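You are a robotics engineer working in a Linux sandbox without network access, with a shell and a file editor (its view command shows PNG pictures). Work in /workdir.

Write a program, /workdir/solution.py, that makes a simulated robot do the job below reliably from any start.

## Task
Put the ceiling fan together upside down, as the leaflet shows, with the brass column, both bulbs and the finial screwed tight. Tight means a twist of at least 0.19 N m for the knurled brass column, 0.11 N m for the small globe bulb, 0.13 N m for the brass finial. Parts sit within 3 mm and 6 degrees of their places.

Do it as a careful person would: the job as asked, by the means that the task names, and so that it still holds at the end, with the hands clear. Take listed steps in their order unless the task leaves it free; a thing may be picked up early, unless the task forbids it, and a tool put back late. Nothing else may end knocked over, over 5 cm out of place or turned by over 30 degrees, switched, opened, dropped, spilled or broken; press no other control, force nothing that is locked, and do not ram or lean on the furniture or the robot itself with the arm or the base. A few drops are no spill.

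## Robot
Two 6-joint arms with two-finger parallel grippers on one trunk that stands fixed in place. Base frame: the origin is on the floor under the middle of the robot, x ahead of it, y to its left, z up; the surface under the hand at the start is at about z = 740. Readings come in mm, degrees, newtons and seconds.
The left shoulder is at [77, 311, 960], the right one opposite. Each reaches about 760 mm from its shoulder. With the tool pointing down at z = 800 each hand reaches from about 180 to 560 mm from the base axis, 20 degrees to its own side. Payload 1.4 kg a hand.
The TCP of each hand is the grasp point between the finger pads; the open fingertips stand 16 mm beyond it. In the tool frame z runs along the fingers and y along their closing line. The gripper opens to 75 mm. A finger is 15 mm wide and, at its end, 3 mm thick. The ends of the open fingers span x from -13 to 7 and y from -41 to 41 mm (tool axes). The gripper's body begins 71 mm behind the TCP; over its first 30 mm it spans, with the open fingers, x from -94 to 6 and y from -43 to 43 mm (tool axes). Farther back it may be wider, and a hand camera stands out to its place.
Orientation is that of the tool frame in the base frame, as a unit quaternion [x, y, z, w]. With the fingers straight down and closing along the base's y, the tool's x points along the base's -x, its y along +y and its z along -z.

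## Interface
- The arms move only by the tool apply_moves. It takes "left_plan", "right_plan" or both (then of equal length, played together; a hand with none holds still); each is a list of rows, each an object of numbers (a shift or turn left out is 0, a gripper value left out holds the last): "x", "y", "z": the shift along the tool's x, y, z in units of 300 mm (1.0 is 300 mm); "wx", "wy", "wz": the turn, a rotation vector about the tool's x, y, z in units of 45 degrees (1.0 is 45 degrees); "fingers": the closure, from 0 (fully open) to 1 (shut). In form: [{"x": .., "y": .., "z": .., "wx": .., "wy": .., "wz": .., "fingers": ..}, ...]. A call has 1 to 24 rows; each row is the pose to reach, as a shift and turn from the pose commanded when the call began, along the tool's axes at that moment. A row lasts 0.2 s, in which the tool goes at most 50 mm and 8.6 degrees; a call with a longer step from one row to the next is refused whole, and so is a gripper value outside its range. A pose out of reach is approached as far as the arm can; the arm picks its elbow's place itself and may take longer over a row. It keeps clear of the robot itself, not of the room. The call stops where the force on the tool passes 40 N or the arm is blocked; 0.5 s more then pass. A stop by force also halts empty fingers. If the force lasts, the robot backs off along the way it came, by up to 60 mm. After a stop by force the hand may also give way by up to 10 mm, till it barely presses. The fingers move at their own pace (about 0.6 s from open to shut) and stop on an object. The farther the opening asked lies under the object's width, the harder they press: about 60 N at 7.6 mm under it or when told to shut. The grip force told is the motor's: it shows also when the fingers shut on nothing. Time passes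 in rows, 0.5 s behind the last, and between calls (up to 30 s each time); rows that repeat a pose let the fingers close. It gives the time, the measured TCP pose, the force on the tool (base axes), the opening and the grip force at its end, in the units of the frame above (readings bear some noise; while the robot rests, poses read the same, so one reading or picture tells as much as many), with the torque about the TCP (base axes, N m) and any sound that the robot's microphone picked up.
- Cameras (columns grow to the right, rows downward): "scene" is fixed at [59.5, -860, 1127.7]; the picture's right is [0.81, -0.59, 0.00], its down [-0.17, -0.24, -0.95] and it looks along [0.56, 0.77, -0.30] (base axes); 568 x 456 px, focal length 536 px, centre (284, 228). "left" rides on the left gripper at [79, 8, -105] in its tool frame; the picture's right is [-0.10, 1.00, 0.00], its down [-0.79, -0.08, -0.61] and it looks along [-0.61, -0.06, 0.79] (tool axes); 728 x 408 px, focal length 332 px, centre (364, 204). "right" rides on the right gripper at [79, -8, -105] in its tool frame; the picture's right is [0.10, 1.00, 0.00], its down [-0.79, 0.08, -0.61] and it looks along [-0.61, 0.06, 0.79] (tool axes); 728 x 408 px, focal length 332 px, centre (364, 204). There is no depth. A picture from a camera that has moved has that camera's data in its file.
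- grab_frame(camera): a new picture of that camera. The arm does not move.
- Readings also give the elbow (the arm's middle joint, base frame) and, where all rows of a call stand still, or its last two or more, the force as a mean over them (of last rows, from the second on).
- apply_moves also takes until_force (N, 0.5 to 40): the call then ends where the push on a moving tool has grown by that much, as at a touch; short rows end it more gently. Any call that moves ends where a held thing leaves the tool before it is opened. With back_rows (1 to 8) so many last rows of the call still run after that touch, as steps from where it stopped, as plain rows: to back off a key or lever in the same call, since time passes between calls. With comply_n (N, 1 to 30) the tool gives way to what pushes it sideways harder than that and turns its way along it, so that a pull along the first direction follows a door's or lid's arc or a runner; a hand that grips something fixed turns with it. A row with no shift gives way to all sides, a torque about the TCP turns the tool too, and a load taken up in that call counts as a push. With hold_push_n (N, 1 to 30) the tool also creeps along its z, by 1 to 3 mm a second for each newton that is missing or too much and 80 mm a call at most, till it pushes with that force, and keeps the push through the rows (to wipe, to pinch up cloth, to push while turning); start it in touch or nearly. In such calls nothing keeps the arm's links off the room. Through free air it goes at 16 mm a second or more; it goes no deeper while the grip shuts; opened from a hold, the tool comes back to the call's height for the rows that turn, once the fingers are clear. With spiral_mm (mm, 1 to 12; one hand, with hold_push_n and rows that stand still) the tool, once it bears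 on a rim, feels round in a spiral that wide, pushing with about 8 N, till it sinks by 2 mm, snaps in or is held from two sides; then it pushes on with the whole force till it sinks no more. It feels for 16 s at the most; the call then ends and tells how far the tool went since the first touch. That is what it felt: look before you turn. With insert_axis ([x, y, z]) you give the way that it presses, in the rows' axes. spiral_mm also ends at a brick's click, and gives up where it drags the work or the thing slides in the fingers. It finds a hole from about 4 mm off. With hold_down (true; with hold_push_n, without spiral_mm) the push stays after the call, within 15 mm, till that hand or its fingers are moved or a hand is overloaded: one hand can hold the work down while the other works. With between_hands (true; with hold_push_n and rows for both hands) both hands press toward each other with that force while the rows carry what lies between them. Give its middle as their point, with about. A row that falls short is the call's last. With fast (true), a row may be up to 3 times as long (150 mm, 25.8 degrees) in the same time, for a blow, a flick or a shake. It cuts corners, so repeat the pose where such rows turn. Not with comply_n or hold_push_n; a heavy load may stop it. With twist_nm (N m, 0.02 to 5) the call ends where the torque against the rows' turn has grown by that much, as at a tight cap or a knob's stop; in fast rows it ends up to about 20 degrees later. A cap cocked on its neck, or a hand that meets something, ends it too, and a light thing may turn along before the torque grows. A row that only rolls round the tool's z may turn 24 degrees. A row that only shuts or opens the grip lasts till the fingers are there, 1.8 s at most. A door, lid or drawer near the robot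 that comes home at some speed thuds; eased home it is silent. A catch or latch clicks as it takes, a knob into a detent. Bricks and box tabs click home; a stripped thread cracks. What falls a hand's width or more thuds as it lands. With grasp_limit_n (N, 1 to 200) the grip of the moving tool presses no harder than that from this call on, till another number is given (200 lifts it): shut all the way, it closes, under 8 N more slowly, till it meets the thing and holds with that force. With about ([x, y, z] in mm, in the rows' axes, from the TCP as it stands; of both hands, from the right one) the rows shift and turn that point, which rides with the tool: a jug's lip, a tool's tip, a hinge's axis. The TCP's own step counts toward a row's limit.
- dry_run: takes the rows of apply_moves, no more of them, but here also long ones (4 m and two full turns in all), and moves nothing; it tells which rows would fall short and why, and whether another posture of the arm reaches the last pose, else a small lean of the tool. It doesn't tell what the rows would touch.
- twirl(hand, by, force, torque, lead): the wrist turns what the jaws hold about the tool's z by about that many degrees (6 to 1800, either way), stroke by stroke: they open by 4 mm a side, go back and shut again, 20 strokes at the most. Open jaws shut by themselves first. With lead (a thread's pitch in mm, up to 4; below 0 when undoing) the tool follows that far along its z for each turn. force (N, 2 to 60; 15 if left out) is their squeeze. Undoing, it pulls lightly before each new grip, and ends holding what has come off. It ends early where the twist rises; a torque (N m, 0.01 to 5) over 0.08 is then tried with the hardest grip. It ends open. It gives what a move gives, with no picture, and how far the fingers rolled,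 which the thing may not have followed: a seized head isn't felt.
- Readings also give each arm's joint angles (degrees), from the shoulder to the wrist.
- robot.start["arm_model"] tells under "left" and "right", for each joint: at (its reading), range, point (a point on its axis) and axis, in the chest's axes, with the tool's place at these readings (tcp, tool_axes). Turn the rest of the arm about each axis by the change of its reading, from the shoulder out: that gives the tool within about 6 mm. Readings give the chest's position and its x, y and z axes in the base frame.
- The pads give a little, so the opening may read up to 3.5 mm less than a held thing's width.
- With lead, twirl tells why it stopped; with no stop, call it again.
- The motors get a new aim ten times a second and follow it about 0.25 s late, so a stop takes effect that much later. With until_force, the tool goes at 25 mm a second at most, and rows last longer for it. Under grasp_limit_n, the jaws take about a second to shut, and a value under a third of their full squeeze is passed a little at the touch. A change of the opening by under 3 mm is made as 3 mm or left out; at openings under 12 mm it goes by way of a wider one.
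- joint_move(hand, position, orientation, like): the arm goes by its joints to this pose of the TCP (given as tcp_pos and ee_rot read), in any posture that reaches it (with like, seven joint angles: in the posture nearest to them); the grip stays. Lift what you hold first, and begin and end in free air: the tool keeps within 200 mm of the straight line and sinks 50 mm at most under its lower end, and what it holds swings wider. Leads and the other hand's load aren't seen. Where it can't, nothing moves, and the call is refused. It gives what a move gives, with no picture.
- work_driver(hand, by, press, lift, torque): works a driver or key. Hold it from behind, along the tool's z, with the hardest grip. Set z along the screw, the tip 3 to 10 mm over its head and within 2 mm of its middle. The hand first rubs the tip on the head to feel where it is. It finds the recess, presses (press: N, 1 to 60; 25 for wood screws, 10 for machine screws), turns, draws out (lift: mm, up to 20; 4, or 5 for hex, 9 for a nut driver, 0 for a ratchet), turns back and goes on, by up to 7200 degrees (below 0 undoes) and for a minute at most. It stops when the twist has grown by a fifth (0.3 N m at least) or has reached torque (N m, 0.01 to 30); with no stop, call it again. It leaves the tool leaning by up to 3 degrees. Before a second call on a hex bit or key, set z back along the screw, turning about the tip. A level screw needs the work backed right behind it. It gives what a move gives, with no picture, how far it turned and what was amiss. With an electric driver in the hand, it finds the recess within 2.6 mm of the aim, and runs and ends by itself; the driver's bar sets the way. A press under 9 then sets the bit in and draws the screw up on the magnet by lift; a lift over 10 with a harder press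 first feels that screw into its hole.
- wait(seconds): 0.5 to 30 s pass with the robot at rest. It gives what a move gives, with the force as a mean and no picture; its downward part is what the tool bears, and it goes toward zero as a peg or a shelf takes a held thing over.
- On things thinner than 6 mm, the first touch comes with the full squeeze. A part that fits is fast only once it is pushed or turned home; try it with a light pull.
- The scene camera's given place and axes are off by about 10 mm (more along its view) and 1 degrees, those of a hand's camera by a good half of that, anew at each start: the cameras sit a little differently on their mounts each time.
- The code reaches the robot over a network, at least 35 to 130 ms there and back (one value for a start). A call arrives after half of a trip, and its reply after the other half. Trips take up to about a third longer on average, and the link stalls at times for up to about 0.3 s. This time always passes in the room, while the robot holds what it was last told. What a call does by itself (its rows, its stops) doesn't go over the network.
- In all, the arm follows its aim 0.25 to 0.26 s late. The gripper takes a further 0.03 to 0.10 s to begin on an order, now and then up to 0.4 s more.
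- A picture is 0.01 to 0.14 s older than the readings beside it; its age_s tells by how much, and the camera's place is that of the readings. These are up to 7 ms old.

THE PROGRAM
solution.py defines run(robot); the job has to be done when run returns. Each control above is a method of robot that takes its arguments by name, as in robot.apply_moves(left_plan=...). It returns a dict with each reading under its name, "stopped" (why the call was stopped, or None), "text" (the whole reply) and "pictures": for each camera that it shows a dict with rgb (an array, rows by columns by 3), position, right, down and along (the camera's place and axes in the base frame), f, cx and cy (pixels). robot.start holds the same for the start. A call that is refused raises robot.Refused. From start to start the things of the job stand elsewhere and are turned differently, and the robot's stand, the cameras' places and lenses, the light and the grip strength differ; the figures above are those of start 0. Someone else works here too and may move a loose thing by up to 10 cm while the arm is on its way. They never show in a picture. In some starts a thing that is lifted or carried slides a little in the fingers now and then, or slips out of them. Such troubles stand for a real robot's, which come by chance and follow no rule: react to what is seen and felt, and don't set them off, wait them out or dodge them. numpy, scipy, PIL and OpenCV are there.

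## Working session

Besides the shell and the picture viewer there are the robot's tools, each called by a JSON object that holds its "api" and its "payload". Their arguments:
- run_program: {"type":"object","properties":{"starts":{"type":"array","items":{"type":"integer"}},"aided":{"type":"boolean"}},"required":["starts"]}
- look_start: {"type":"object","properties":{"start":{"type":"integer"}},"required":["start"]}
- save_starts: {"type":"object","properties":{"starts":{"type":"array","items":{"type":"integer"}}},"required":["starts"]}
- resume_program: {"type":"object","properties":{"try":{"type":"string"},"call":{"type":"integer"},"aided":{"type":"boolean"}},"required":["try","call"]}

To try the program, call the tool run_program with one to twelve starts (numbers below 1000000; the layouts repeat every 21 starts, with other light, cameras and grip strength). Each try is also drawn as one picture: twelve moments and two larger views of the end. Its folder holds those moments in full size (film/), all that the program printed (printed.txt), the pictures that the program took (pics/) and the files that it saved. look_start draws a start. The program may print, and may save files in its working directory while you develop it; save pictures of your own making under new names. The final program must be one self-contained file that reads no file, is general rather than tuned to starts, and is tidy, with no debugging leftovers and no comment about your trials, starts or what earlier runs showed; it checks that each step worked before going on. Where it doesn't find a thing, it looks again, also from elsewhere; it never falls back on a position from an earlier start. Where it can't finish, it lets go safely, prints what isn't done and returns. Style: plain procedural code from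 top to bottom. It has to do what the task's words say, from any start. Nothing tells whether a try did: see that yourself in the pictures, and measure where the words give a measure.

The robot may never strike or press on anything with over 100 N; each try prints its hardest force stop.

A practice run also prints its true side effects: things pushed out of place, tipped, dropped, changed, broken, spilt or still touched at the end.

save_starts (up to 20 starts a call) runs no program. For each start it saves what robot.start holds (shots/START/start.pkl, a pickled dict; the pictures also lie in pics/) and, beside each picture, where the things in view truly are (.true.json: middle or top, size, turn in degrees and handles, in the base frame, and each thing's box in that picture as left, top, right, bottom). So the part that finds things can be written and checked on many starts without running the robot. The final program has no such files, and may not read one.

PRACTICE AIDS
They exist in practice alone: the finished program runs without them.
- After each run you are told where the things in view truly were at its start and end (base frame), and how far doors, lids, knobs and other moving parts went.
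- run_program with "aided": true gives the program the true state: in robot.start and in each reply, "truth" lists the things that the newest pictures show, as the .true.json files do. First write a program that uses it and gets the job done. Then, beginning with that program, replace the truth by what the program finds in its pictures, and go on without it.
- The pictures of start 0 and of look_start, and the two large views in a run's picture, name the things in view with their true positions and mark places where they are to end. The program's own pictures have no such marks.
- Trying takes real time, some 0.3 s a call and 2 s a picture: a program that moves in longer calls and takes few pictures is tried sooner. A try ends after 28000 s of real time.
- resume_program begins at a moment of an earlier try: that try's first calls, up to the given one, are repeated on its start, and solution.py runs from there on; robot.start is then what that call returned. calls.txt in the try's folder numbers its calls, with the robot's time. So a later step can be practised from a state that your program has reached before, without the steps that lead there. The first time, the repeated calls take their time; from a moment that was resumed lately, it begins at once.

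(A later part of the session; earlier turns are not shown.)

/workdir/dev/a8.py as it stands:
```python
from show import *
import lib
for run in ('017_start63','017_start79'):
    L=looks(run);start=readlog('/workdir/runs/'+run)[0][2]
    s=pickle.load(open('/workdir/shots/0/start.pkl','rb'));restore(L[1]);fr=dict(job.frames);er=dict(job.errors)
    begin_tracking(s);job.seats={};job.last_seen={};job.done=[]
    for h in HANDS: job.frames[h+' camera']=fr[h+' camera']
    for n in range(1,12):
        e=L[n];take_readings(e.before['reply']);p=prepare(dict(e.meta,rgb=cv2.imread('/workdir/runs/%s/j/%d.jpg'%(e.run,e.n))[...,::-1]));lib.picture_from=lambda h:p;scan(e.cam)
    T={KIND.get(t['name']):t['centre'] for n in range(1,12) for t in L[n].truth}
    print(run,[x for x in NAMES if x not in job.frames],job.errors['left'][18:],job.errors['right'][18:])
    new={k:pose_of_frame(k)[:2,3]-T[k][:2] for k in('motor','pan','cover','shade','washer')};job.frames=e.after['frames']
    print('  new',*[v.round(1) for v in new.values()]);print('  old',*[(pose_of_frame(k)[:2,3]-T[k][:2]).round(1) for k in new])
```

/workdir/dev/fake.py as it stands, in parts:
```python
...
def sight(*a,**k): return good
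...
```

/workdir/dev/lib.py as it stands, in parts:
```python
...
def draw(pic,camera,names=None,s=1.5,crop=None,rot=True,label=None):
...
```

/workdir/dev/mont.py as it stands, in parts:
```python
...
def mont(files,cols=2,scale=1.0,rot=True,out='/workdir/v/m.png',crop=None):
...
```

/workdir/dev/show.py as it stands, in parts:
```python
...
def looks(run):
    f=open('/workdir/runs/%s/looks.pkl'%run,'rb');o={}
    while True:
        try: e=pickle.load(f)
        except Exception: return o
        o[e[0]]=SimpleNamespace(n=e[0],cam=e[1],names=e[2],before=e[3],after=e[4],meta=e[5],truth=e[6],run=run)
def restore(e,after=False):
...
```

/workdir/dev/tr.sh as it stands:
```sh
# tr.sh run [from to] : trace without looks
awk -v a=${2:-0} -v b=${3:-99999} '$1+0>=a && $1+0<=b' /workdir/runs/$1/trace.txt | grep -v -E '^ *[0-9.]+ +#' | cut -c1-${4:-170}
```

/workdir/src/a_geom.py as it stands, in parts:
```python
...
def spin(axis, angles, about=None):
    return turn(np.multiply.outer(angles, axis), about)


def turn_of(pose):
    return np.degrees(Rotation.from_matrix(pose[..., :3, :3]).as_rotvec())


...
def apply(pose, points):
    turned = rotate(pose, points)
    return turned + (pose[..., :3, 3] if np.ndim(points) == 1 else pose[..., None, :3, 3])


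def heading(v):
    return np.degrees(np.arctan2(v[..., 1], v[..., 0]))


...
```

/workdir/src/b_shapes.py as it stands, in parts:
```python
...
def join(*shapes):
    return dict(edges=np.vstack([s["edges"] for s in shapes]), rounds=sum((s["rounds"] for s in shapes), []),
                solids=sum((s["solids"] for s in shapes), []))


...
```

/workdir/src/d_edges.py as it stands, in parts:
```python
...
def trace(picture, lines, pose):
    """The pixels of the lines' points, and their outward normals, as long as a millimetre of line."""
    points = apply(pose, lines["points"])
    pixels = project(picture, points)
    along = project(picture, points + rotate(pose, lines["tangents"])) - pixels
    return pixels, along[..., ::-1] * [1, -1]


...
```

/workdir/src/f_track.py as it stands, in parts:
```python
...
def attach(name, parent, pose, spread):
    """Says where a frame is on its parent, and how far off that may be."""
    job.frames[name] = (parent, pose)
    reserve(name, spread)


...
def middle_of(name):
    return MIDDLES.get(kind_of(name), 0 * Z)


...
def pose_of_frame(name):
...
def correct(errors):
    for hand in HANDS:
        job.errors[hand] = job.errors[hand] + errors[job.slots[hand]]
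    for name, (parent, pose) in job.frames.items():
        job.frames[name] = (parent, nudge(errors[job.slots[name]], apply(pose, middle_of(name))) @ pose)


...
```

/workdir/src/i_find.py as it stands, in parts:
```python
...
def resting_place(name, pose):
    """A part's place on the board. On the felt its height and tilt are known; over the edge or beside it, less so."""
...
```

```bash
cd /workdir && for s in 84 85 88 89 90 93 96 97 98 101 104; do echo "== $s"; grep -E 'miss_of_motor|> shove|STOPPED.*blocked' runs/018_start$s/trace.txt | sed -e 's/= miss_of_motor//' -e 's/motor\[//' -e 's/ 83[56]\]//' -e 's/STOPPED.*/BLOCKED/' -e 's/> shove.*/|/' | awk '{$1="";printf "%s;", $0} END {print ""}' | sed -e 's/ t0//g' -e 's/|;/\n/g'| cut -c1-400; done 2>&1 | head -90
```

```text
== 84
 
 [-75.7 -9.8] -39.8 565 0 y-90; [-75.9 -9.2] -39.9 565 0 y-90; [-9.8 21.8] 3.9 499 -32 y-134; [-2.9 1] 0.1 493 -11 y-130; [-3.7 2] -0.1 493 -11 y-130; 
 [-3.2 1.7] 90.3 493 -11 y-130; [-2.8 1.2] 78.9 493 -11 y-130; [1.7 4.4] 1.1 487 -15 y-52; [0.6 7] 12.5 487 -15 y-52; [2.5 6.6] 12.5 487 -15 y-52; BLOCKED; 
 [2.4 6.5] 12.5 493 -12 y-42; [-3.5 4.1] 1.9 493 -12 y-42; [-3.6 4.1] 1.8 493 -12 y-42; 
 [-4.1 3.5] -10.1 493 -12 y-42; [-3.6 3.7] -10.2 493 -12 y-42; [-1.4 0.6] -2.6 490 -9 y-49; [-1.8 -0.2] -2.5 490 -9 y-49; 
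 [-1.5 -0.1] 29.4 490 -9 y-49; [-1.1 0.5] 29.5 490 -9 y-49; [-1.2 4.2] 2.2 491 -14 y-22; [-1.4 4.3] 2.3 491 -14 y-22; 
 [-1.4 4] 31.3 491 -14 y-22; [-1.4 4.6] 31.2 491 -14 y-22; [4.3 2.6] 2.2 484 -12 y7; [4.4 2.6] 2.2 484 -12 y7;
== 85
 
 [-77.1 44.2] -38.8 563 -44 y-90; [-77.4 44.4] -38.9 563 -44 y-90; [-2.8 24.9] 4.7 488 -25 837] y-134 t1; [-3.4 0.8] 0.7 490 -1 y-130; [-3.5 1.9] 0.4 490 -1 y-130; 
 [-3.3 1.4] 90.6 490 -1 y-130; [-3 1.1] 79.3 490 -1 y-130; [4.8 5.4] 1.8 482 -7 y-52; [4.2 7.3] 13.2 482 -7 y-52; [4 7.7] 13.1 482 -7 y-52; [-2.8 4.7] 2.2 490 -6 y-41; [-3.5 6] 2.3 490 -6 y-41; 
 [-4 5.4] -9.7 490 -6 y-41; [-3.8 5.2] -9.8 490 -6 y-41; [-1.6 0.3] -2.4 488 -1 y-49; [-1.5 1.3] -2.3 488 -1 y-49; 
 [-1.4 0.8] 33.6 488 -1 y-49; [-0.7 0.8] 33.6 488 -1 y-49; [-2.5 6.3] 3.2 489 -7 y-18; [-2.6 7] 3.3 489 -7 y-18; 
 [-3.1 6.2] 28.4 489 -7 y-18; [-3.5 6] 28.3 489 -7 y-18; [-17.6 -22.1] -0.0 504 18 y10 t1; [1 -10.5] 4.1 485 8 y6; BLOCKED; 
 [1.2 -8.5] 4.2 485 8 y6;
== 88
 
 [-61.5 46.8] -39.2 565 -50 y-90; [-61.7 47.2] -39.2 565 -50 y-90; [4.7 15.2] 3.8 499 -18 y-133 t1; [-2.8 -2.1] -0.3 507 -1 y-129; [-3.3 -1.7] -0.5 507 -1 y-129; 
 [-3.1 -2] 89.6 507 -1 y-129; [-1.8 -1.8] 77.6 507 -1 y-129; [2.4 7.4] 1.8 501 -11 y-53; [1.9 8.5] 13.8 501 -11 y-53; [3.2 8.5] 13.7 501 -11 y-53; BLOCKED; 
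 [3.3 8.5] 13.7 509 -6 y-41; [-4.6 3.7] 1.7 509 -6 y-41; [-4.4 4.1] 1.8 509 -6 y-41; 
 [-4.5 -20] -2.2 509 -6 y-41; [-4.8 -20.7] -2.2 509 -6 y-41; BLOCKED; 
 [2.2 -2.9] -1.5 503 -22 y-42; 
 [1.1 19.8] -9.4 503 -22 y-42; [1 19.3] -9.4 503 -22 y-42; [6.1 8.3] 2.2 497 -12 y-53; [5.8 8.4] 2.1 497 -12 y-53; [5.5 7.8] 2.0 497 -12 y-53; [5.9 9.5] 2.1 497 -12 y-53; 
 [6.5 9.1] 30.0 497 -12 y-53; [7.1 8.8] 30.0 497 -12 y-53; [-4.8 1.5] 3.0 510 -6 y-26; [-5.7 3.3] 3.2 510 -6 y-26; 
 [-5.8 3.3] 3.2 510 -6 y-26; 
 [-5.8 3.4] 3.2 510 -6 y-26; 
 [-5.8 3.4] 3.2 510 -6 y-26; 
 [-5.8 3.4] 3.2 510 -6 y-26; 
 [-5.7 3.3] 7.2 510 -6 y-26; [-5.6 2.9] 7.1 510 -6 y-26; [-3.5 -1.1] 0.7 508 -1 y-20; [-3.9 -1.3] 0.7 508 -1 y-20; 
 [-3.8 -2.1] 29.7 508 -1 y-20; [-3.9 -1.5] 29.6 508 -1 y-20; [6.6 3.6] 2.9 498 -6 y7; [6.5 3.5] 2.8 498 -6 y7;
== 89
 
 [-79.9 47.1] -39.5 563 -46 y-89; [-80 47.5] -39.5 563 -46 y-89; [0.1 16] 3.0 484 -17 y-132; [-2.3 6.4] 0.8 486 -7 y-130; [-2.9 7.3] 0.7 486 -7 y-130; 
 [-2.3 7.3] 0.7 486 -7 y-130; 
 [-2.5 7.2] 90.8 486 -7 y-130; [-1.8 6.4] 79.3 486 -7 y-130; [4.2 6.3] 1.5 480 -8 y-52; [4.2 8.4] 13.0 480 -8 y-52; [3.8 9.1] 12.9 480 -8 y-52; BLOCKED; 
 [-5.8 6.6] 1.8 489 -6 y-41; 
 [-6 6.5] -10.1 489 -6 y-41; [-5.1 6.5] -10.3 489 -6 y-41; [2.2 7] -1.2 483 -5 y-50; [1.3 6.4] -1.2 483 -5 y-50; 
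 [1.9 5.8] 30.8 483 -5 y-50; [2 6.3] 30.8 483 -5 y-50; [-4.9 2.3] 3.1 490 -3 y-22; [-5.8 3.8] 3.3 490 -3 y-22; 
 [-6 3.8] 3.3 490 -3 y-22; 
 [-6.1 3.8] 3.3 490 -3 y-22; 
 [-6.1 3.8] 3.3 490 -3 y-22; 
 [-6.1 3.8] 3.3 490 -3 y-22;
== 90
 
 [-33.6 0.6] -39.0 515 0 y-90; [-34 0.5] -39.1 515 0 y-90; [0.4 21.9] 4.9 481 -23 y-134 t1; [-1.4 -0.4] 0.2 483 0 y-129; [-1.9 0.5] 0.2 483 0 y-129; 
 [-1.5 0.4] 90.3 483 0 y-129; [-1.1 0.6] 84.5 483 0 y-129; [0.9 4.3] 1.4 479 -5 y-46; [1.9 6.8] 7.2 479 -5 y-46; [2.7 5.8] 7.3 479 -5 y-46; [-1.9 3.6] 1.2 484 -4 y-40; [-2.1 4.7] 1.3 484 -4 y-40; 
 [-2.5 4.8] -14.7 484 -4 y-40; [-2.1 5.1] -14.8 484 -4 y-40; [0.3 -1.3] -2.2 481 1 y-53; [0.3 -1.3] -2.0 481 1 y-53; 
 [0.2 -1.5] 38.0 481 1 y-53; [0.7 -1.8] 37.9 481 1 y-53; [-2.2 7.9] 3.3 485 -9 y-19; [-3.2 9.1] 3.6 485 -9 y-19; 
 [-3.1 8.9] 28.6 485 -9 y-19; [-3.4 9.3] 28.4 485 -9 y-19; [-0.3 -4.4] 1.1 481 4 y9; [0.1 -3.9] 1.3 481 4 y9;
== 93
 
 [-81.8 56] -38.9 565 -50 y-90; [-82.2 55.9] -39.0 565 -50 y-90; [2.7 16.8] 3.4 481 -12 y-133 t1; [0.1 4.4] 1.0 485 0 y-130; [-1.4 6] 1.0 485 0 y-130; 
 [-1.2 -29.8] 87.4 485 0 y-130; [-0.7 -26.3] 75.5 485 0 y-130; [6.5 11.1] 2.5 476 -39 y-57; [5.3 9.5] 1.4 478 -39 y-56; [-3.6 -5] -0.7 487 -24 y-54; [-2.6 -6.8] 11.1 487 -24 y-54; [-2.9 -6.8] 10.9 487 -24 y-54; [4.7 -0.8] 0.1 480 -29 y-43; [3.6 -0.7] 0.2 480 -29 y-43; 
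 [3.3 35.3] -7.7 480 -29 y-43; [3.7 34.7] -7.9 480 -29 y-43; [13.6 17.6] 5.4 470 -12 y-56; [13.4 18.1] 4.4 471 -13 y-56; [12.9 17.7] 4.1 471 -12 y-55; [-3.9 -3.5] 0.1 488 9 y-51; 
 [-3.7 20] 36.1 488 9 y-51; [-3.5 20.2] 36.0 488 9 y-51; [-5.4 -5] 1.0 491 32 y-16; [-6.6 -2.6] 1.3 491 32 y-16; 
 [-6.6 -27.8] 26.3 491 32 y-16; [-6.7 -27.3] 26.2 491 32 y-16; [16.9 -9.5] 0.1 467 16 y10; [14.2 -11.9] 1.7 469 17 y8; BLOCKED; 
 [12.8 -10.7] 1.2 479 5 y10; [4 0.1] 0.6 479 5 y10; [4.6 -0.2] 0.5 479 5 y10;
== 96
 
 [-26.1 4.1] -35.6 515 1 y-89; [-26.2 4.8] -35.6 515 1 y-89; [2.5 10.9] 3.4 487 -6 y-128; BLOCKED; 
 [1.6 11.5] 2.7 488 -6 y-127; 
 [1 11.7] 92.4 488 -6 y-127; [0.5 11.6] 92.3 488 -6 y-127; BLOCKED; 
 [0.5 11.6] 92.3 499 -3 y-81; 
 [0.4 11.5] 92.4 499 -3 y-81; 
 [0.4 11.5] 92.4 499 -3 y-81; 
 [0.4 11.4] 92.4 499 -3 y-81; 
 [0.4 11.3] 92.4 499 -3 y-81;
== 97
 
 [-79.1 51.6] -39.0 565 -50 y-90; [-79.1 51.2] -39.0 565 -50 y-90; [2.8 14.5] 3.0 485 -15 y-132; [-2.6 0.1] 0.5 490 0 y-130; [-5 1.6] 0.6 490 0 y-130; 
 [-3.7 1.1] 90.7 490 0 y-130; [-2.8 1] 79.1 490 0 y-130; [4.4 7.3] 2.0 482 -8 y-52; [4.8 8.9] 13.4 482 -8 y-52; [5.3 9] 13.4 482 -8 y-52; BLOCKED; 
 [5.2 9] 13.4 492 -8 y-41; [-4.9 9.2] 2.1 492 -8 y-41; [-4.5 8.5] 2.0 492 -8 y-41; BLOCKED; 
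 [-5 8.5] 6.1 492 -8 y-41; [-5.1 8.9] 5.9 492 -8 y-41; [-9.1 1.7] -1.4 496 0 y-34; [-6.1 2] -1.1 494 0 y-34; [-6.8 1.5] -1.4 494 0 y-34; 
 [-7.2 1] -17.3 494 0 y-34; [-6.7 1.3] -17.4 494 0 y-34; [0.7 2] -1.5 486 1 y-49; [0.2 0.9] -1.5 486 0 y-49;
== 98
 
 [-78.1 55.8] -38.5 565 -50 y-90; [-77.9 55.8] -38.5 565 -50 y-90; [1.3 14.1] 2.9 486 -10 y-132; [-2 4] 0.5 489 0 y-129; [-3.8 3.6] 0.7 489 0 y-129; 
 [-3.3 3.9] 94.8 489 0 y-129; [-2.2 3.8] 82.7 489 0 y-129; [4.8 6.6] 2.0 482 -4 y-49; [4.8 8.5] 14.0 482 -4 y-48; [4.6 8.3] 14.0 482 -4 y-48; BLOCKED; 
 [4.6 8.3] 14.0 491 -2 y-36; [-4.8 6.5] 1.9 491 -2 y-36; [-4.6 6.5] 1.9 491 -2 y-36; 
 [-4.8 6.6] -14.1 491 -2 y-36; [-4.6 6.5] -14.3 491 -2 y-36; [-2.1 0] -2.2 488 4 y-48; [-1.8 0.9] -2.1 488 4 y-48; 
 [-1.5 0.3] 33.8 488 4 y-48; [-1.1 0.3] 33.8 488 4 y-48; [-4.4 8.7] 3.7 492 -6 y-18; [-5.5 7.6] 2.6 493 -5 y-17; [-5.6 7.6] 2.6 493 -5 y-17; [-6.3 8.4] 1.9 493 -4 y-16; 
 [-6.6 8.5] 1.8 493 -4 y-16; 
 [-6.2 7.5] 26.9 493 -4 y-16; [-6.2 7.6] 26.9 493 -4 y-16; [0.3 -9.4] -0.6 487 14 y11; BLOCKED; 
 [-0.8 -9.9] -1.1 487 14 y12;
== 101
 
 [-61 1.6] -34.9 515 0 y-90; [-61.1 2.2] -35.1 515 0 y-90; [-9.5 26.4] 5.1 465 -26 y-130; [1.7 -5.4] -0.5 454 6 y-125; [0.2 -4.4] -0.7 454 6 y-125; 
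 [-0.1 -4.7] 89.7 454 6 y-125; [0.6 -4.3] 89.4 454 6 y-125; [-0.5 -5.2] -0.7 456 7 y-34; [-0.9 -5.2] -0.7 456 7 y-34; 
 [10.3 -5.3] -16.6 456 7 y-34; [11.2 -5.2] -16.8 456 7 y-34; [-3.6 -7.9] -1.5 470 10 y-50; [-4.2 -8.6] -1.5 470 10 y-50; 
```

```bash
cd /workdir && awk '$1+0>=70 && $1+0<=140' runs/018_start94/trace.txt | cut -c1-230 | sed -E 's/(motor|board|shade|pan|cover|P[1-4]|washer|column) [0-9]+\/[0-9.]+(\[[^]]*\])?;? ?//g'
```

```text
  72.8  #14 L 
  75.8 #15 L 
  75.8 = plan_move bulb 1 right -> [424 -390 754 69 49 -92]
  75.8 > take right bulb 1 [-2 0 42 -157 0 -89]
  85.5  #16 R B1 60/0.59[1.1 0 -0.1]; B2 26/0.37
  85.5  FAILED in take : the bulb 1 lies otherwise than it seemed
  85.5 > clear_hands 
  89.0  #17 L B2 20/0.45
  92.7 #18 R finial 32/0.42; B1 29/0.38; B2 20/0.43
  92.7 = plan_move bulb 1 right -> [424 -390 754 69 49 -92]
  92.7 > take right bulb 1 [-2 0 42 -157 0 -88]
  99.7  #19 R finial 27/0.62; B1 60/0.61[0.6 -0.5 -0.6]
  99.7  FAILED in take : the bulb 1 lies otherwise than it seemed
  99.7 > clear_hands 
  99.7  #20 L B2 20/0.47
 105.1 #21 R finial 32/0.43; B1 30/0.49; B2 21/0.45
 105.1 = plan_move bulb 1 right -> [424 -389 754 69 49 -92]
 105.1 > take right bulb 1 [-2 0 42 -157 0 -87]
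 110.2  #22 R finial 47/0.59; B1 57/0.67[-2 -0.7 -0.8]; B2 42/0.39; B2 42/0.41[0.4 -0.6 -0.8]
 110.2  FAILED in take : the bulb 1 lies otherwise than it seemed
 110.2 > clear_hands 
 110.2  #23 L B2 20/0.42[0.2 0.5 0.7]
 115.6 #24 R finial 32/0.45; B1 27/0.55; B2 21/0.45
 115.6 = plan_move bulb 1 right -> [424 -389 754 69 49 -92]
 115.6 > take right bulb 1 [-2 0 42 157 0 89]
 121.1  #25 R B1 60/0.62[1.6 0 -0.1]; B2 34/0.42
 121.1  FAILED in take : the bulb 1 lies otherwise than it seemed
 121.1 > clear_hands 
 121.1  #26 L B2 20/0.46
 126.9 #27 R finial 32/0.44; B1 30/0.40; B2 21/0.40
 126.9 = plan_move bulb 1 right -> [423 -390 754 69 49 -92]
 126.9 > take right bulb 1 [-2 0 42 -157 0 -87]
 132.2  #28 R finial 58/0.66; B1 60/0.60[1.1 -0.3 -0.4]
 132.2  FAILED in take : the bulb 1 lies otherwise than it seemed
 132.2 > clear_hands 
 132.2  #29 L B2 20/0.48
 137.7 #30 R finial 32/0.43; B1 30/0.51; B2 21/0.44
 137.7 END [] cpu 43 real 509
```

```bash
cd /workdir/dev && cat > /tmp/a.py <<'E'
from show import *
import re
for run,ns in [('94',[15,16,18,19,21,22,24,25,27,28])]:
    L=looks('018_start'+run)
    for n in ns:
        e=L[n];restore(e,False);a=pose_of_frame('bulb 1');restore(e,True);b=pose_of_frame('bulb 1')
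        print(n,e.cam,'before',apply(a,38.6*Z).round(1),heading(a[:3,2]).round(0),'after',apply(b,38.6*Z).round(1),heading(b[:3,2]).round(0),'spin',turn_of(b@inv(a)).round(0),[ (t['centre'],t['yaw']) for t in e.truth if 'bulb' in t['name']][:1])
E
cp /tmp/a.py a8.py; python a8.py; python show.py 018_start94 "16,19,22,25" 1.0 2
```

```text
15 left before [ 456.2 -206.7  764.7] 151.0 after [ 456.2 -206.7  764.7] 151.0 spin [ 0. -0. -0.] [([461.0, -210.0, 761.0], -51.0)]
16 right before [ 456.2 -206.7  764.7] 151.0 after [ 456.4 -206.9  764.8] -180.0 spin [ 0.  1. 29.] [([461.0, -210.0, 761.0], -51.0)]
18 right before [ 456.3 -206.9  764.8] -180.0 after [ 456.3 -206.9  764.8] -180.0 spin [-0.  0.  0.] [([461.0, -210.0, 761.0], -51.0)]
19 right before [ 456.3 -206.9  764.8] -180.0 after [ 455.5 -207.5  764.8] -154.0 spin [-0.  0. 26.] [([461.0, -210.0, 761.0], -51.0)]
21 right before [ 455.5 -207.5  764.8] -154.0 after [ 455.5 -207.6  764.8] -154.0 spin [-0.  0. -0.] [([461.0, -210.0, 761.0], -51.0)]
22 right before [ 455.5 -207.6  764.8] -154.0 after [ 455.3 -207.7  764.7] 159.0 spin [  0.  -1. -47.] [([461.0, -210.0, 761.0], -51.0)]
24 right before [ 455.3 -207.7  764.7] 159.0 after [ 455.3 -207.7  764.7] 159.0 spin [-0. -0.  0.] [([461.0, -210.0, 761.0], -51.0)]
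25 right before [ 455.3 -207.7  764.7] 159.0 after [ 455.4 -207.5  764.8] -173.0 spin [ 0.  1. 28.] [([461.0, -210.0, 761.0], -51.0)]
27 right before [ 455.4 -207.5  764.8] -173.0 after [ 455.4 -207.6  764.7] -173.0 spin [-0.  0.  0.] [([461.0, -210.0, 761.0], -51.0)]
28 right before [ 455.4 -207.6  764.7] -173.0 after [ 455.1 -207.7  764.7] -146.0 spin [-0.  0. 27.] [([461.0, -210.0, 761.0], -51.0)]
```

View /workdir/v/m.png

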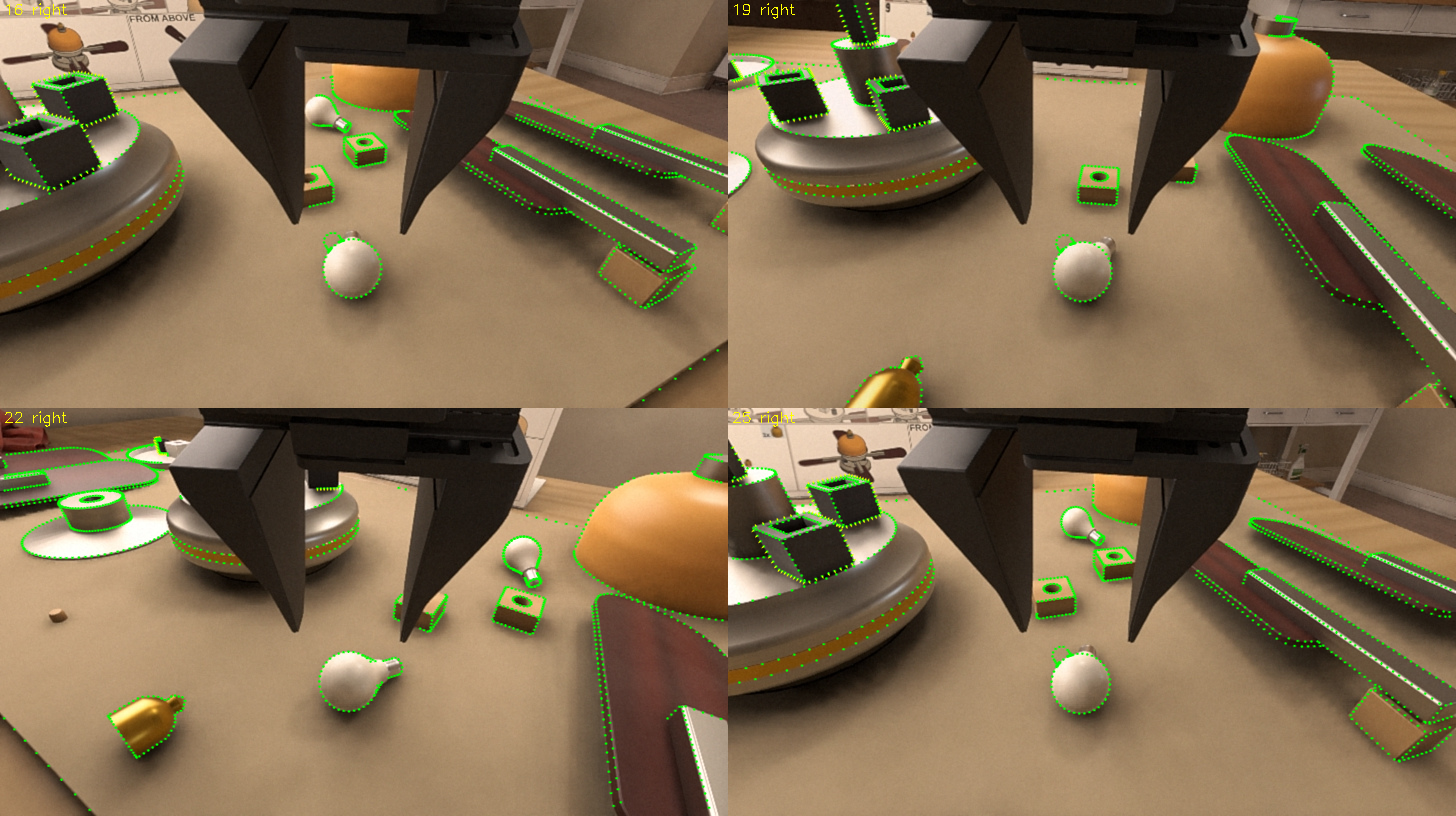

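```bash
cd /workdir/dev && cat > a9.py <<'E'
from show import *
L=looks('018_start94')
for n in [16,19,22,25]:
    e=L[n];p=restore(e,False);name='bulb 1'
    for k in ['motor','board']: sight(p,e.cam,k)
    pose=job.frames[name][1];middle,spread=apply(pose,middle_of(name)),resting_place(name,pose)[2]
    print(n)
    for t in np.arange(0,360,30):
        T=spin(Z,t,middle)@pose;attach(name,'board',T,spread);s=fit(p,e.cam,name)
        h0=heading(pose_of_frame(name)[:3,2]);correct(s.gain@s.six)
        print('  %4.0f -> %4.0f amount %3.0f share %.2f ev %.1f'%(h0,heading(pose_of_frame(name)[:3,2]),s.amount,s.share,s.evidence),end='\n' if t%90==60 else '')
E
python a9.py; python zoom.py 2>/dev/null | head -3; cat zoom.py | head -20
```

```text
16
   151 ->  159 amount  46 share 0.62 ev 14.4  -179 -> -180 amount  61 share 0.59 ev 17.4  -149 -> -163 amount  62 share 0.52 ev 13.2
  -119 -> -121 amount  52 share 0.40 ev 5.2   -89 ->  -94 amount  52 share 0.40 ev 5.3   -59 ->  -59 amount  56 share 0.39 ev 4.8
   -29 ->  -26 amount  57 share 0.38 ev 4.5     1 ->   -8 amount  57 share 0.39 ev 5.1    31 ->   24 amount  51 share 0.40 ev 4.8
    61 ->   71 amount  52 share 0.46 ev 8.3    91 ->   99 amount  56 share 0.50 ev 11.0   121 ->  133 amount  61 share 0.53 ev 14.0
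19
  -180 ->  179 amount  47 share 0.56 ev 12.2  -150 -> -153 amount  61 share 0.61 ev 18.7  -120 -> -138 amount  61 share 0.56 ev 15.5
   -90 ->  -92 amount  52 share 0.43 ev 6.5   -60 ->  -62 amount  51 share 0.45 ev 7.3   -30 ->  -36 amount  55 share 0.41 ev 6.2
     0 ->    0 amount  57 share 0.41 ev 6.0    30 ->   25 amount  57 share 0.38 ev 4.2    60 ->   63 amount  51 share 0.43 ev 6.5
    90 ->  102 amount  53 share 0.42 ev 6.2   120 ->  133 amount  58 share 0.47 ev 9.7   150 ->  159 amount  61 share 0.55 ev 14.9
22
  -154 -> -155 amount  47 share 0.49 ev 9.1  -124 -> -125 amount  61 share 0.56 ev 15.7   -94 -> -112 amount  61 share 0.51 ev 12.3
   -64 ->  -67 amount  54 share 0.42 ev 6.5   -34 ->  -35 amount  52 share 0.43 ev 6.7    -4 ->    7 amount  57 share 0.33 ev 1.7
    26 ->   20 amount  57 share 0.35 ev 2.9    56 ->   55 amount  57 share 0.31 ev 0.6    86 ->   95 amount  50 share 0.36 ev 2.7
   116 ->  132 amount  53 share 0.43 ev 6.4   146 ->  159 amount  58 share 0.66 ev 20.7   176 ->  159 amount  58 share 0.66 ev 20.3
25
   159 ->  159 amount  47 share 0.62 ev 15.1  -171 -> -172 amount  61 share 0.62 ev 19.5  -141 -> -159 amount  61 share 0.58 ev 16.6
  -111 -> -109 amount  52 share 0.42 ev 6.4   -81 ->  -84 amount  51 share 0.44 ev 7.0   -51 ->  -51 amount  56 share 0.42 ev 6.6
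   -21 ->  -15 amount  57 share 0.40 ev 5.7     9 ->    2 amount  57 share 0.38 ev 4.4    39 ->   47 amount  50 share 0.43 ev 6.7
    69 ->   74 amount  52 share 0.46 ev 8.2    99 ->  106 amount  56 share 0.47 ev 9.6   129 ->  138 amount  61 share 0.53 ev 14.1
"""zoom.py run looks name [half-size px] [scale] [cols]: crops round a part's tip; negative look = no lines"""
from show import *
L=looks(sys.argv[1]);name=sys.argv[3];a=sys.argv[4:];ims=[]
for n in eval('['+sys.argv[2]+']'):
    e=L[abs(n)];p=restore(e,True)
    if name not in job.frames: p=restore(e,False)
    c=apply(inv(pose_of_frame(e.cam+' camera'))@pose_of_frame(name),SEATS[kind_of(name)].tip+5*Z if kind_of(name) in SEATS else middle_of(name))
    h=max(20,int(float(a[0]) if a else 35)*p['f']/c[2]);u,v=np.array([727,407])-project(p,c);W=int(a[1]) if len(a)>1 else 280;s=W/2/h
    im=draw(p,e.cam,[x for x in dict.fromkeys(e.names) if x in job.frames] if n>0 else [],s=s)
    im=cv2.getRectSubPix(im,(W,W),(float(u*s),float(v*s)));cv2.putText(im,'%d %s'%(n,e.cam),(3,14),0,.5,(0,255,255),1);ims.append(im)
mont(ims,int(a[2]) if len(a)>2 else 4,1,rot=False)
```

```bash
cd /workdir && cat > dev/t2.sh <<'E'
# t2.sh run from to keep-regex : trace with only some parts' fits
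awk -v a=$2 -v b=$3 '$1+0>=a && $1+0<=b' /workdir/runs/$1/trace.txt | python3 -c "
import sys,re
k=sys.argv[1]
for l in sys.stdin:
    m=re.match(r'( *[\d.]+ +#\d+ [LR]) (.*)',l)
    if m:
        s=[x for x in m[2].split('; ') if re.match(k,x)]
        if s: print(re.sub(' +',' ',m[1]),'; '.join(s))
    else: print(re.sub(' +',' ',l.rstrip())[:${5:-150}])
" "$4"
E
bash dev/t2.sh 018_start104 1325 1495 finial; bash dev/t2.sh 018_start101 1315 1455 finial
```

```text
1325.1 = look_twice [0.5 -2.6 33.1 -1 -1.8 0] F[-0.6 1.8 -1.7] M[0.04 -0.01 -0.02] o32.0 g28
1328.7 = settle [0.08 0.19 -0.01 -0.09 -0.11 -0.39][0.2 0.7 25.3 -0.6 -0.5 0]
1328.7 = look_twice [0.6 1 25.5 -0.4 -0.4 0] F[-0.3 0.3 -0.1] M[0 0.02 0.03] o32.0 g28
1332.0 = settle [0.03 -0.03 -0.01 0.06 -0.3 0][0 1.4 25.3 -0.4 -0.2 0]
1334.5 = settle [0.07 -0.02 0.01 0.07 -0.1 0.01][-0.3 1.3 25.4 -0.5 -0.1 0]
1336.9 = settle [0.02 -0.02 0.02 0.05 -0.06 -0.01][-0.6 0.8 25.5 -0.7 0 0]
1336.9 = line_up [-0.6 0.8 25.5 -0.7 0 0] F[-0.3 -0.2 -0.7] M[-0.01 0.04 0] o32.0 g28
1339.1 = sink [-0.1 -0.2 16.9 -0.1 0.7 0] F[-1.5 0.3 -0.9] M[-0.03 0.02 0.03] o32.0 g27
1341.0 = sink [0.6 0.2 11.4 0.4 1.3 0] F[-0.1 -0.6 -0.2] M[-0.02 0 -0.01] o32.0 g28
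1341.0 = look_twice [0.5 0.1 11.6 0.3 1.1 0] F[-0.1 -0.6 -0.2] M[-0.02 0 -0.01] o32.0 g28
1344.5 = look_twice [0.1 0.4 -0.5 -0.5 -0.4 0] F[-0.5 0.2 0.9] M[-0.05 0.01 0.01] o32.0 g27
1344.5 = lower [0.1 0.4 -0.5 -0.5 -0.4 0] F[-0.5 0.2 0.9] M[-0.05 0.01 0.01] o32.0 g27
1349.8 = make_sure [0 0.2 -0.8 0.5 0.6 0] washer[472 -2 995] y-52 t0
1349.8 = let_go [0 0.2 -0.8 0.5 0.6 0] F[0.4 0.3 -0.1] M[-0.02 -0.01 -0.03] o46.0 g0 motor[472 -1 835] y7 t0 washer[472 -2 995] y-52 t0
1349.8 CHECKPOINT fit_finial call 783 cpu 159 real 7504
1349.8 > put_in finial
1349.8 = best_fitting_grasp 0.49 right [428 -359 770 -12 -164 -2]
1349.8 > take right finial [-9 0 13 0 106 0]
1360.0 #332 R finial 39/0.00
1360.0 = forget finial
1360.0 FAILED in take : the finial is not where it was
1360.0 > clear_hands
1365.3 #334 R finial 24/0.44[1.7 0.3 0.3]
1365.3 > put_in finial
1365.3 = best_fitting_grasp 0.00 None
1365.3 = plan_move finial right -> [417 -424 761 -33 86 33]
1365.3 > take right finial [-9 0 12 122 11 122]
1370.8 #335 R finial 39/0.47[-0.7 1 0.8]
1370.8 FAILED in take : the finial lies otherwise than it seemed
1370.8 > clear_hands
1375.7 #337 R finial 23/0.39
1375.7 > put_in finial
1375.7 = best_fitting_grasp 0.65 right [334 -379 770 -127 -113 -16]
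1375.7 > take right finial [-9 0 13 0 106 0]
1381.6 #338 R finial 39/0.41[-0.5 0.7 0.3]
1381.6 FAILED in take : the finial lies otherwise than it seemed
1381.6 > clear_hands
1388.9 #340 R finial 24/0.34
1388.9 > put_in finial
1388.9 = best_fitting_grasp 0.00 None
1388.9 = plan_move finial right -> [421 -426 761 -56 77 56]
1388.9 > take right finial [-7 1 17 150 8 83]
1393.9 #341 R finial 39/0.44[-0.6 0.4 1.1]
1393.9 FAILED in take : the finial lies otherwise than it seemed
1393.9 > clear_hands
1401.5 #343 R finial 24/0.27
1401.5 > put_in finial
1401.5 = best_fitting_grasp 0.31 right [334 -380 770 -140 -96 -19]
1401.5 > take right finial [-9 0 13 0 106 0]
1408.1 #344 R finial 20/0.61[-0.7 1 0.4]
1408.1 FAILED in take : the finial lies otherwise than it seemed
1408.1 > clear_hands
1415.5 #346 R finial 17/0.28
1415.5 > put_in finial
1415.5 = best_fitting_grasp 0.37 right [326 -383 765 -50 122 24]
1415.5 > take right finial [-5 -5 16 -50 122 24]
1420.9 #347 R finial 36/0.35[-0.8 -0.2 -2.2]
1420.9 = forget finial
1420.9 FAILED in take : the finial is not where it was
1420.9 > clear_hands
1440.7 #353 R finial 28/0.47[-0.5 5.1 4]
1440.7 > put_in finial
1440.7 = best_fitting_grasp 0.66 right [335 -382 770 -118 -119 -17]
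1440.7 > take right finial [-9 0 13 0 106 0]
1447.8 #354 R finial 58/0.30
1447.8 = forget finial
1447.8 FAILED in take : the finial is not where it was
1447.8 > clear_hands
1469.1 #360 R finial 28/0.48[-2.1 1 0.8]
1469.1 > put_in finial
1469.1 = best_fitting_grasp 0.66 right [335 -382 770 -118 -119 -17]
1469.1 > take right finial [-9 0 13 0 106 0]
1476.2 #361 R finial 58/0.29
1476.2 = forget finial
1476.2 FAILED in take : the finial is not where it was
1476.2 > clear_hands
1483.2 #363 R finial 25/0.43[1.5 0.6 0.6]
1483.2 > put_in finial
1483.2 = best_fitting_grasp 0.00 None
1483.2 = plan_move finial right -> [417 -424 761 -33 86 33]
1483.2 > take right finial [-9 0 12 122 11 122]
1488.0 #364 R finial 39/0.48[-0.2 1.2 0.9]
1488.0 FAILED in take : the finial lies otherwise than it seemed
1488.0 > clear_hands
1493.0 #366 R finial 23/0.38
1493.0 END ['paddle 2', 'paddle 1', 'paddle 3', 'paddle 4', 'cover', 'pan', 'column', 'bulb 1', 'bulb 2', 'shade', 'washer'] cpu 193 real 7851
1317.7 = make_sure [0.1 0 -1 0 -0.1 0] washer[461 -2 995] y163 t0
1317.7 = let_go [0.1 0 -1 0 -0.1 0] F[0.9 0.9 0.3] M[0 0.01 -0.01] o45.8 g0 motor[461 -2 835] y5 t0 washer[461 -2 995] y163 t0
1317.7 CHECKPOINT fit_finial call 741 cpu 148 real 7534
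1317.7 > put_in finial
1317.7 = best_fitting_grasp 0.76 right [379 -270 770 5 -164 1]
1317.7 > take right finial [-9 0 13 0 106 0]
1327.2 #305 R finial 61/0.53
1331.9 #306 R finial 71/0.48
1334.3 #307 R finial 74/0.44
1336.1 = close_on F[-1.1 -0.2 0.2] M[0.02 0.02 0.01] o22.7 g41 [9.1 0 11.7 0.1 -106 -0.1] motor[461 -2 835] y5 t0 finial[369 -268 761] y94 t90
1338.0 STOPPED stopped in row 7 (right hand): the held thing left the tool; the commanded pose is now the measured one
1338.8 FAILED in take : the right arm was stopped: stopped in row 7 (right hand): the held thing left the tool; the commanded pose is now the measured
1338.8 > clear_hands
1338.8 = forget finial
1347.1 #310 R finial 22/0.50[-2.4 1 0.8]
1347.1 > put_in finial
1347.1 = best_fitting_grasp 0.33 right [376 -279 765 -50 122 24]
1347.1 > take right finial [-5 -5 16 -50 122 24]
1353.4 #311 R finial 32/0.73[3.6 0.2 0.5]
1353.4 FAILED in take : the finial lies otherwise than it seemed
1353.4 > clear_hands
1359.2 #313 R finial 21/0.13; finial 15/0.68[-0.8 0 0]
1359.2 > put_in finial
1359.2 = best_fitting_grasp 0.40 right [378 -280 765 -50 122 24]
1359.2 > take right finial [-5 -5 16 -50 122 24]
1365.8 #314 R finial 32/0.73[3.2 0.5 5.1]
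1365.8 FAILED in take : the finial lies otherwise than it seemed
1365.8 > clear_hands
1371.0 #316 R finial 21/0.17; finial 20/0.53[-4.3 -0.2 -0.1]
1371.0 > put_in finial
1371.0 = best_fitting_grasp 0.00 None
1371.0 = plan_move finial right -> [435 -322 761 50 80 -50]
1371.0 > take right finial [-9 0 12 -123 11 -121]
1378.8 #317 R finial 43/0.37[0.3 0.6 0.5]
1383.1 #318 R finial 46/0.32
1385.5 #319 R finial 45/0.30
1387.5 = close_on F[-0.7 -0.2 0.3] M[0 0 0.02] o22.7 g40 [-12.1 1.9 9.7 122.6 -10.7 121.5] motor[461 -2 835] y5 t0 finial[374 -272 759] y44 t118
1389.8 #320 R finial 27/0.36
1389.8 > lay_down right finial [435 -322 761 50 80 -50]
1394.7 #321 R finial 27/0.37
1403.1 #322 R finial 45/0.29
1406.1 #323 R finial 45/0.37[0.8 -0.5 -0.4]
1406.1 = best_fitting_grasp 0.86 right [440 -333 770 -87 -136 -17]
1406.1 > take right finial [-9 0 13 0 112 0]
1416.3 #324 R finial 42/0.49
1416.3 FAILED in take : the finial lies otherwise than it seemed
1416.3 > clear_hands
1424.1 #326 R finial 19/0.30
1424.1 > put_in finial
1424.1 = best_fitting_grasp 0.59 right [438 -326 770 141 -98 16]
1424.1 > take right finial [-9 0 13 0 106 0]
1432.4 #327 R finial 43/0.40[-1 0.5 0.2]
1432.4 FAILED in take : the finial lies otherwise than it seemed
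1432.4 > clear_hands
1439.9 #329 R finial 18/0.26
1439.9 > put_in finial
1439.9 = best_fitting_grasp 0.00 None
1439.9 = plan_move finial right -> [438 -261 761 66 71 -66]
1439.9 > take right finial [-9 0 12 130 0 124]
1446.6 #330 R finial 43/0.44
1446.6 FAILED in take : the finial lies otherwise than it seemed
1446.6 > clear_hands
1453.3 #332 R finial 19/0.50[0.5 -0.5 -0.3]
1453.3 END ['paddle 2', 'paddle 1', 'paddle 3', 'paddle 4', 'cover', 'pan', 'column', 'bulb 1', 'bulb 2', 'shade', 'washer'] cpu 177 real 7888
```

```bash
cd /workdir/dev && python - <<'E'
from show import *
ims=[]
for run,ns in (('018_start104',[332,335,338,347]),('018_start101',[305,307,311,317,324,327])):
    L=looks(run)
    for n in ns:
        e=L[n];p=restore(e,True)
        ims.append(draw(p,e.cam,['finial'] if 'finial' in job.frames else [],s=1.1,crop=(200,130,540,408),label=run[-3:]+' %d'%n))
        print(n,[(t['centre'],t['yaw'],t['tilt']) for t in e.truth if 'finial' in t['name']])
mont(ims,4,1,rot=False)
E
cd ..; grep -n "finial" runs/018_start104/trace.txt | grep -v '#' | head -12 | cut -c1-220; python dev/mv.py 2>&1 | tail -3; cat dev/mv.py | head -20
```

```text
332 [([333.0, -381.0, 759.0], -42.0, 118)]
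335 [([333.0, -381.0, 759.0], -42.0, 118)]
338 [([333.0, -381.0, 759.0], -42.0, 118)]
347 [([333.0, -381.0, 759.0], -42.0, 118)]
305 [([369.0, -268.0, 761.0], 94.0, 90)]
307 [([369.0, -268.0, 761.0], 94.0, 90)]
311 [([374.0, -272.0, 759.0], 44.0, 118)]
317 [([374.0, -272.0, 759.0], 44.0, 118)]
324 [([425.0, -321.0, 759.0], 137.0, 117)]
327 [([425.0, -321.0, 759.0], 137.0, 117)]
33: 112.1 = plan_move finial None -> 
82: 188.4 = plan_move finial right -> [416 -357 761 7 90 -7]
83: 188.4 > take right finial [-9 0 10 0 90 0]
87: 208.7  = close_on F[0 0.2 -0.1] M[0.03 -0.02 0] o22.6 g35 [9 0 8.8 0.2 -90.7 0] motor[478 1 835] y-129 t0 finial[328 -235 761] y-82 t90
89: 211.0 > lay_down right finial [416 -357 761 7 90 -7]
678:1349.8 CHECKPOINT fit_finial call 783 cpu 159 real 7504
679:1349.8 > put_in finial
681:1349.8  > take right finial [-9 0 13 0 106 0]
683:1360.0   = forget finial
684:1360.0   FAILED in take : the finial is not where it was
688:1365.3 > put_in finial
690:1365.3  = plan_move finial right -> [417 -424 761 -33 86 33]
    for d in sorted(glob.glob('/workdir/runs/'+sys.argv[1])):
                                               ~~~~~~~~^^^
IndexError: list index out of range
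"""mv.py runs: jumps of things that no hand was near"""
from show import *
for d in sorted(glob.glob('/workdir/runs/'+sys.argv[1])):
    L=looks(d.split('/')[-1]);last={};o=[]
    for n,e in L.items():
        fr=e.before['frames'];r=e.before['reply']
        for t in e.truth:
            k=KIND.get(t['name'],t['name'])
            if k in('paddle','bulb','motor') or k not in SHAPES: continue
            c=np.array(t['centre'])
            if k in fr and fr[k][0]!='board': last.pop(k,None);continue
            if k in last and length(c-last[k][0])>12 and c[2]<830: o.append('%s t%.0f-%.0f %s->%s'%(k,last[k][1],r['t'],last[k][0].astype(int),c.astype(int)))
            last[k]=(c,r['t'])
        for k in list(last):
            if k in fr and fr[k][0]!='board': del last[k]
    print(d[-2:],' | '.join(o))
```

View /workdir/v/m.png

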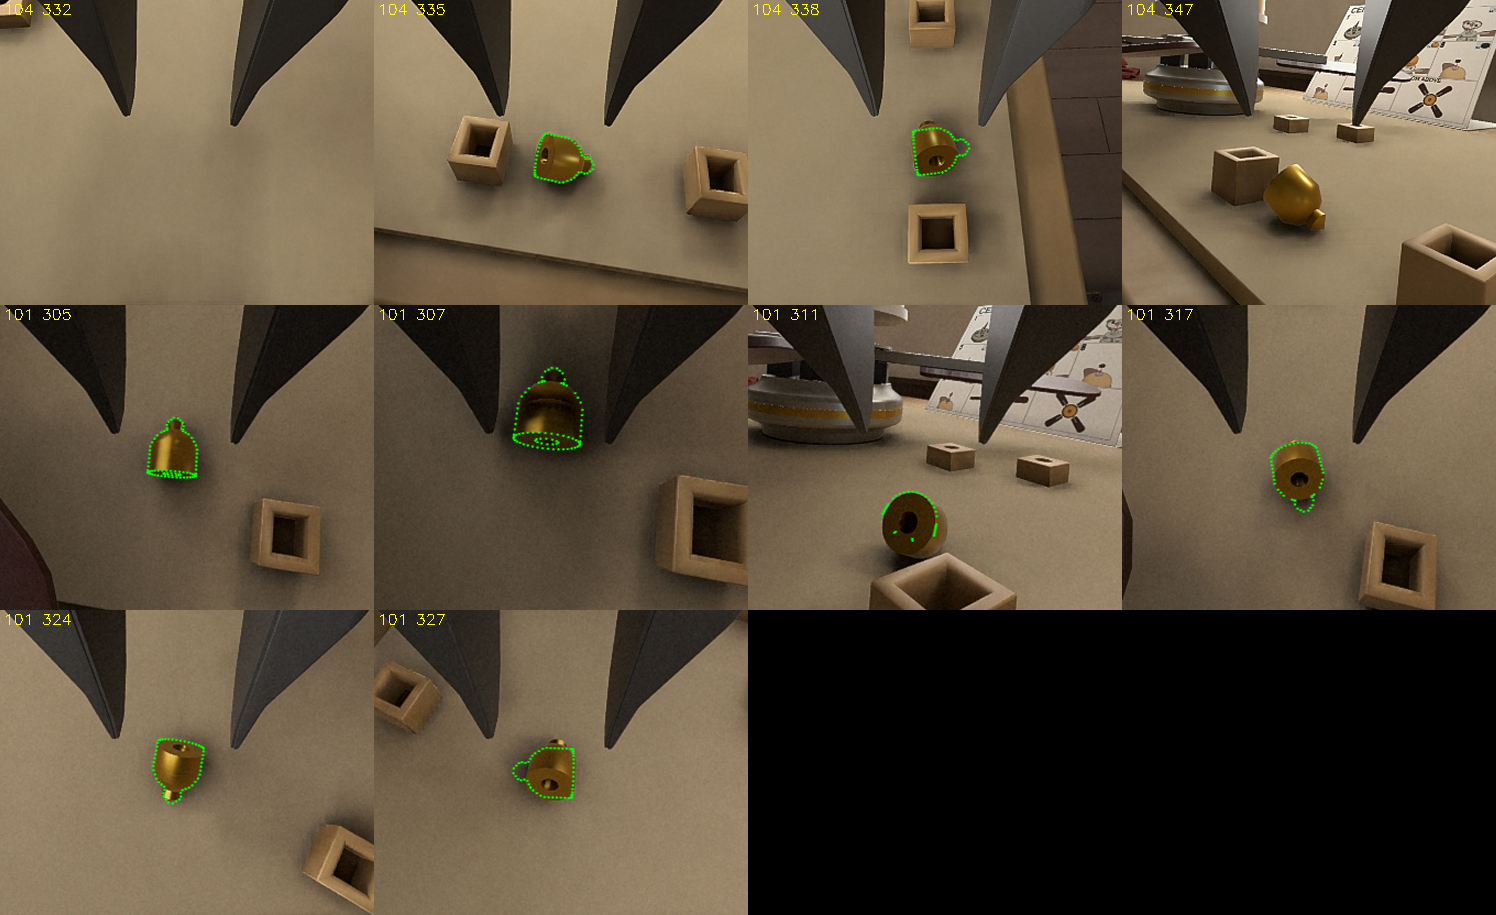

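```bash
cd /workdir && python dev/mv.py "018_*"; for s in 88 89 90; do grep -B4 'STOPPED.*left the tool' runs/018_start$s/trace.txt | grep -v -E '^ *[0-9.]+ +#' | grep -E 'close_on|STOPPED|> ' | sed -E 's/motor\[[^]]*\] y[-0-9]+ t[0-9]//' | cut -c1-190; done; grep -h SOUND runs/018_*/trace.txt; grep -l SOUND runs/018_*/trace.txt; bash dev/t2.sh 018_start104 205 240 finial
```

```text
01 
04 finial t1350-1360 [ 429 -359  761]->[ 333 -381  759]
84 
85 washer t1370-1373 [ 516 -406  753]->[ 458 -451  753]
88 
89 
90 
93 
94 
96 
97 
98 
 303.2   = close_on F[0 0.2 0.5] M[-0.01 0.03 -0.03] o17.3 g54 [21.5 0.1 17.4 -0.1 172.1 -0.6]  paddle[533 498 753] y-7 t22 paddle[507 275 764] y0 t3 paddle[682 7 828] y4 t2 paddle[507 -500 
 304.9   STOPPED stopped in row 7 (right hand): the held thing left the tool; the commanded pose is now the measured one
 873.3   = close_on F[-3.3 -0.7 0] M[0.07 -0.13 -0.01] o31.7 g54 [11.1 0 17.9 0 -132 -0.2]  pan[740 340 762] y-90 t0
 875.7   STOPPED stopped in row 8 (left hand): the held thing left the tool; the commanded pose is now the measured one
1539.8   = close_on F[-0.2 -0.1 0.1] M[-0.01 0.02 -0.01] o32.2 g27 [7.6 0 17.3 17.3 -133.2 -7.2]  washer[485 406 753] y-3 t0
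1542.1   STOPPED stopped in row 6 (left hand): the held thing left the tool; the commanded pose is now the measured one
 168.6   = close_on F[-2.8 0.2 0.1] M[0.01 -0.01 -0.05] o17.6 g54 [20.8 0.1 19.2 -0.3 168.5 -0.1]  paddle[500 403 764] y1 t3 paddle[502 278 764] y1 t3 paddle[509 -372 764] y1 t3 paddle[510 -
 174.3  STOPPED stopped in row 11 (right hand): the held thing left the tool; the commanded pose is now the measured one
 410.5  = close_on F[-1.8 -2.1 0] M[0.04 -0.03 -0.01] o53.4 g54 [14.5 0.1 22.8 17.2 -131.2 -7.4]  cover[561 139 766] y-89 t0
 413.3 > lay_down right cover [609 -459 749 0 0 -16]
 416.1  STOPPED stopped in row 6 (right hand): the held thing left the tool; the commanded pose is now the measured one
 629.5   = close_on F[-0.4 -0.2 0] M[0.05 0.05 0.02] o31.5 g58 [11 0 18.8 0 -132 -0.1]  pan[690 390 762] y-90 t0
 634.7  STOPPED stopped in row 8 (left hand): the held thing left the tool; the commanded pose is now the measured one
 174.3  SOUND heard: thud
 634.7  SOUND heard: thud
runs/018_start89/trace.txt
runs/018_start90/trace.txt
 206.2 #50 R finial 67/0.68
 208.7 = close_on F[0 0.2 -0.1] M[0.03 -0.02 0] o22.6 g35 [9 0 8.8 0.2 -90.7 0] motor[478 1 835] y-129 t0 finial[328 -235 761] y-82 t90
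 211.0 #51 R finial 55/0.84
 211.0 > lay_down right finial [416 -357 761 7 90 -7]
 214.3 #52 R finial 55/0.84
 222.3 #53 R finial 67/0.70
 225.1 #54 R finial 58/0.64
 225.1 CHECKPOINT fit_paddle 1 call 134 cpu 45 real 1050
 225.1 > shove [478 0 749 0 0 51]
 225.1 = miss_of_motor [-1.2 -0.1] 90.6 motor[478 1 835] y-129 t0
 235.3 #55 L finial 34/0.41
```

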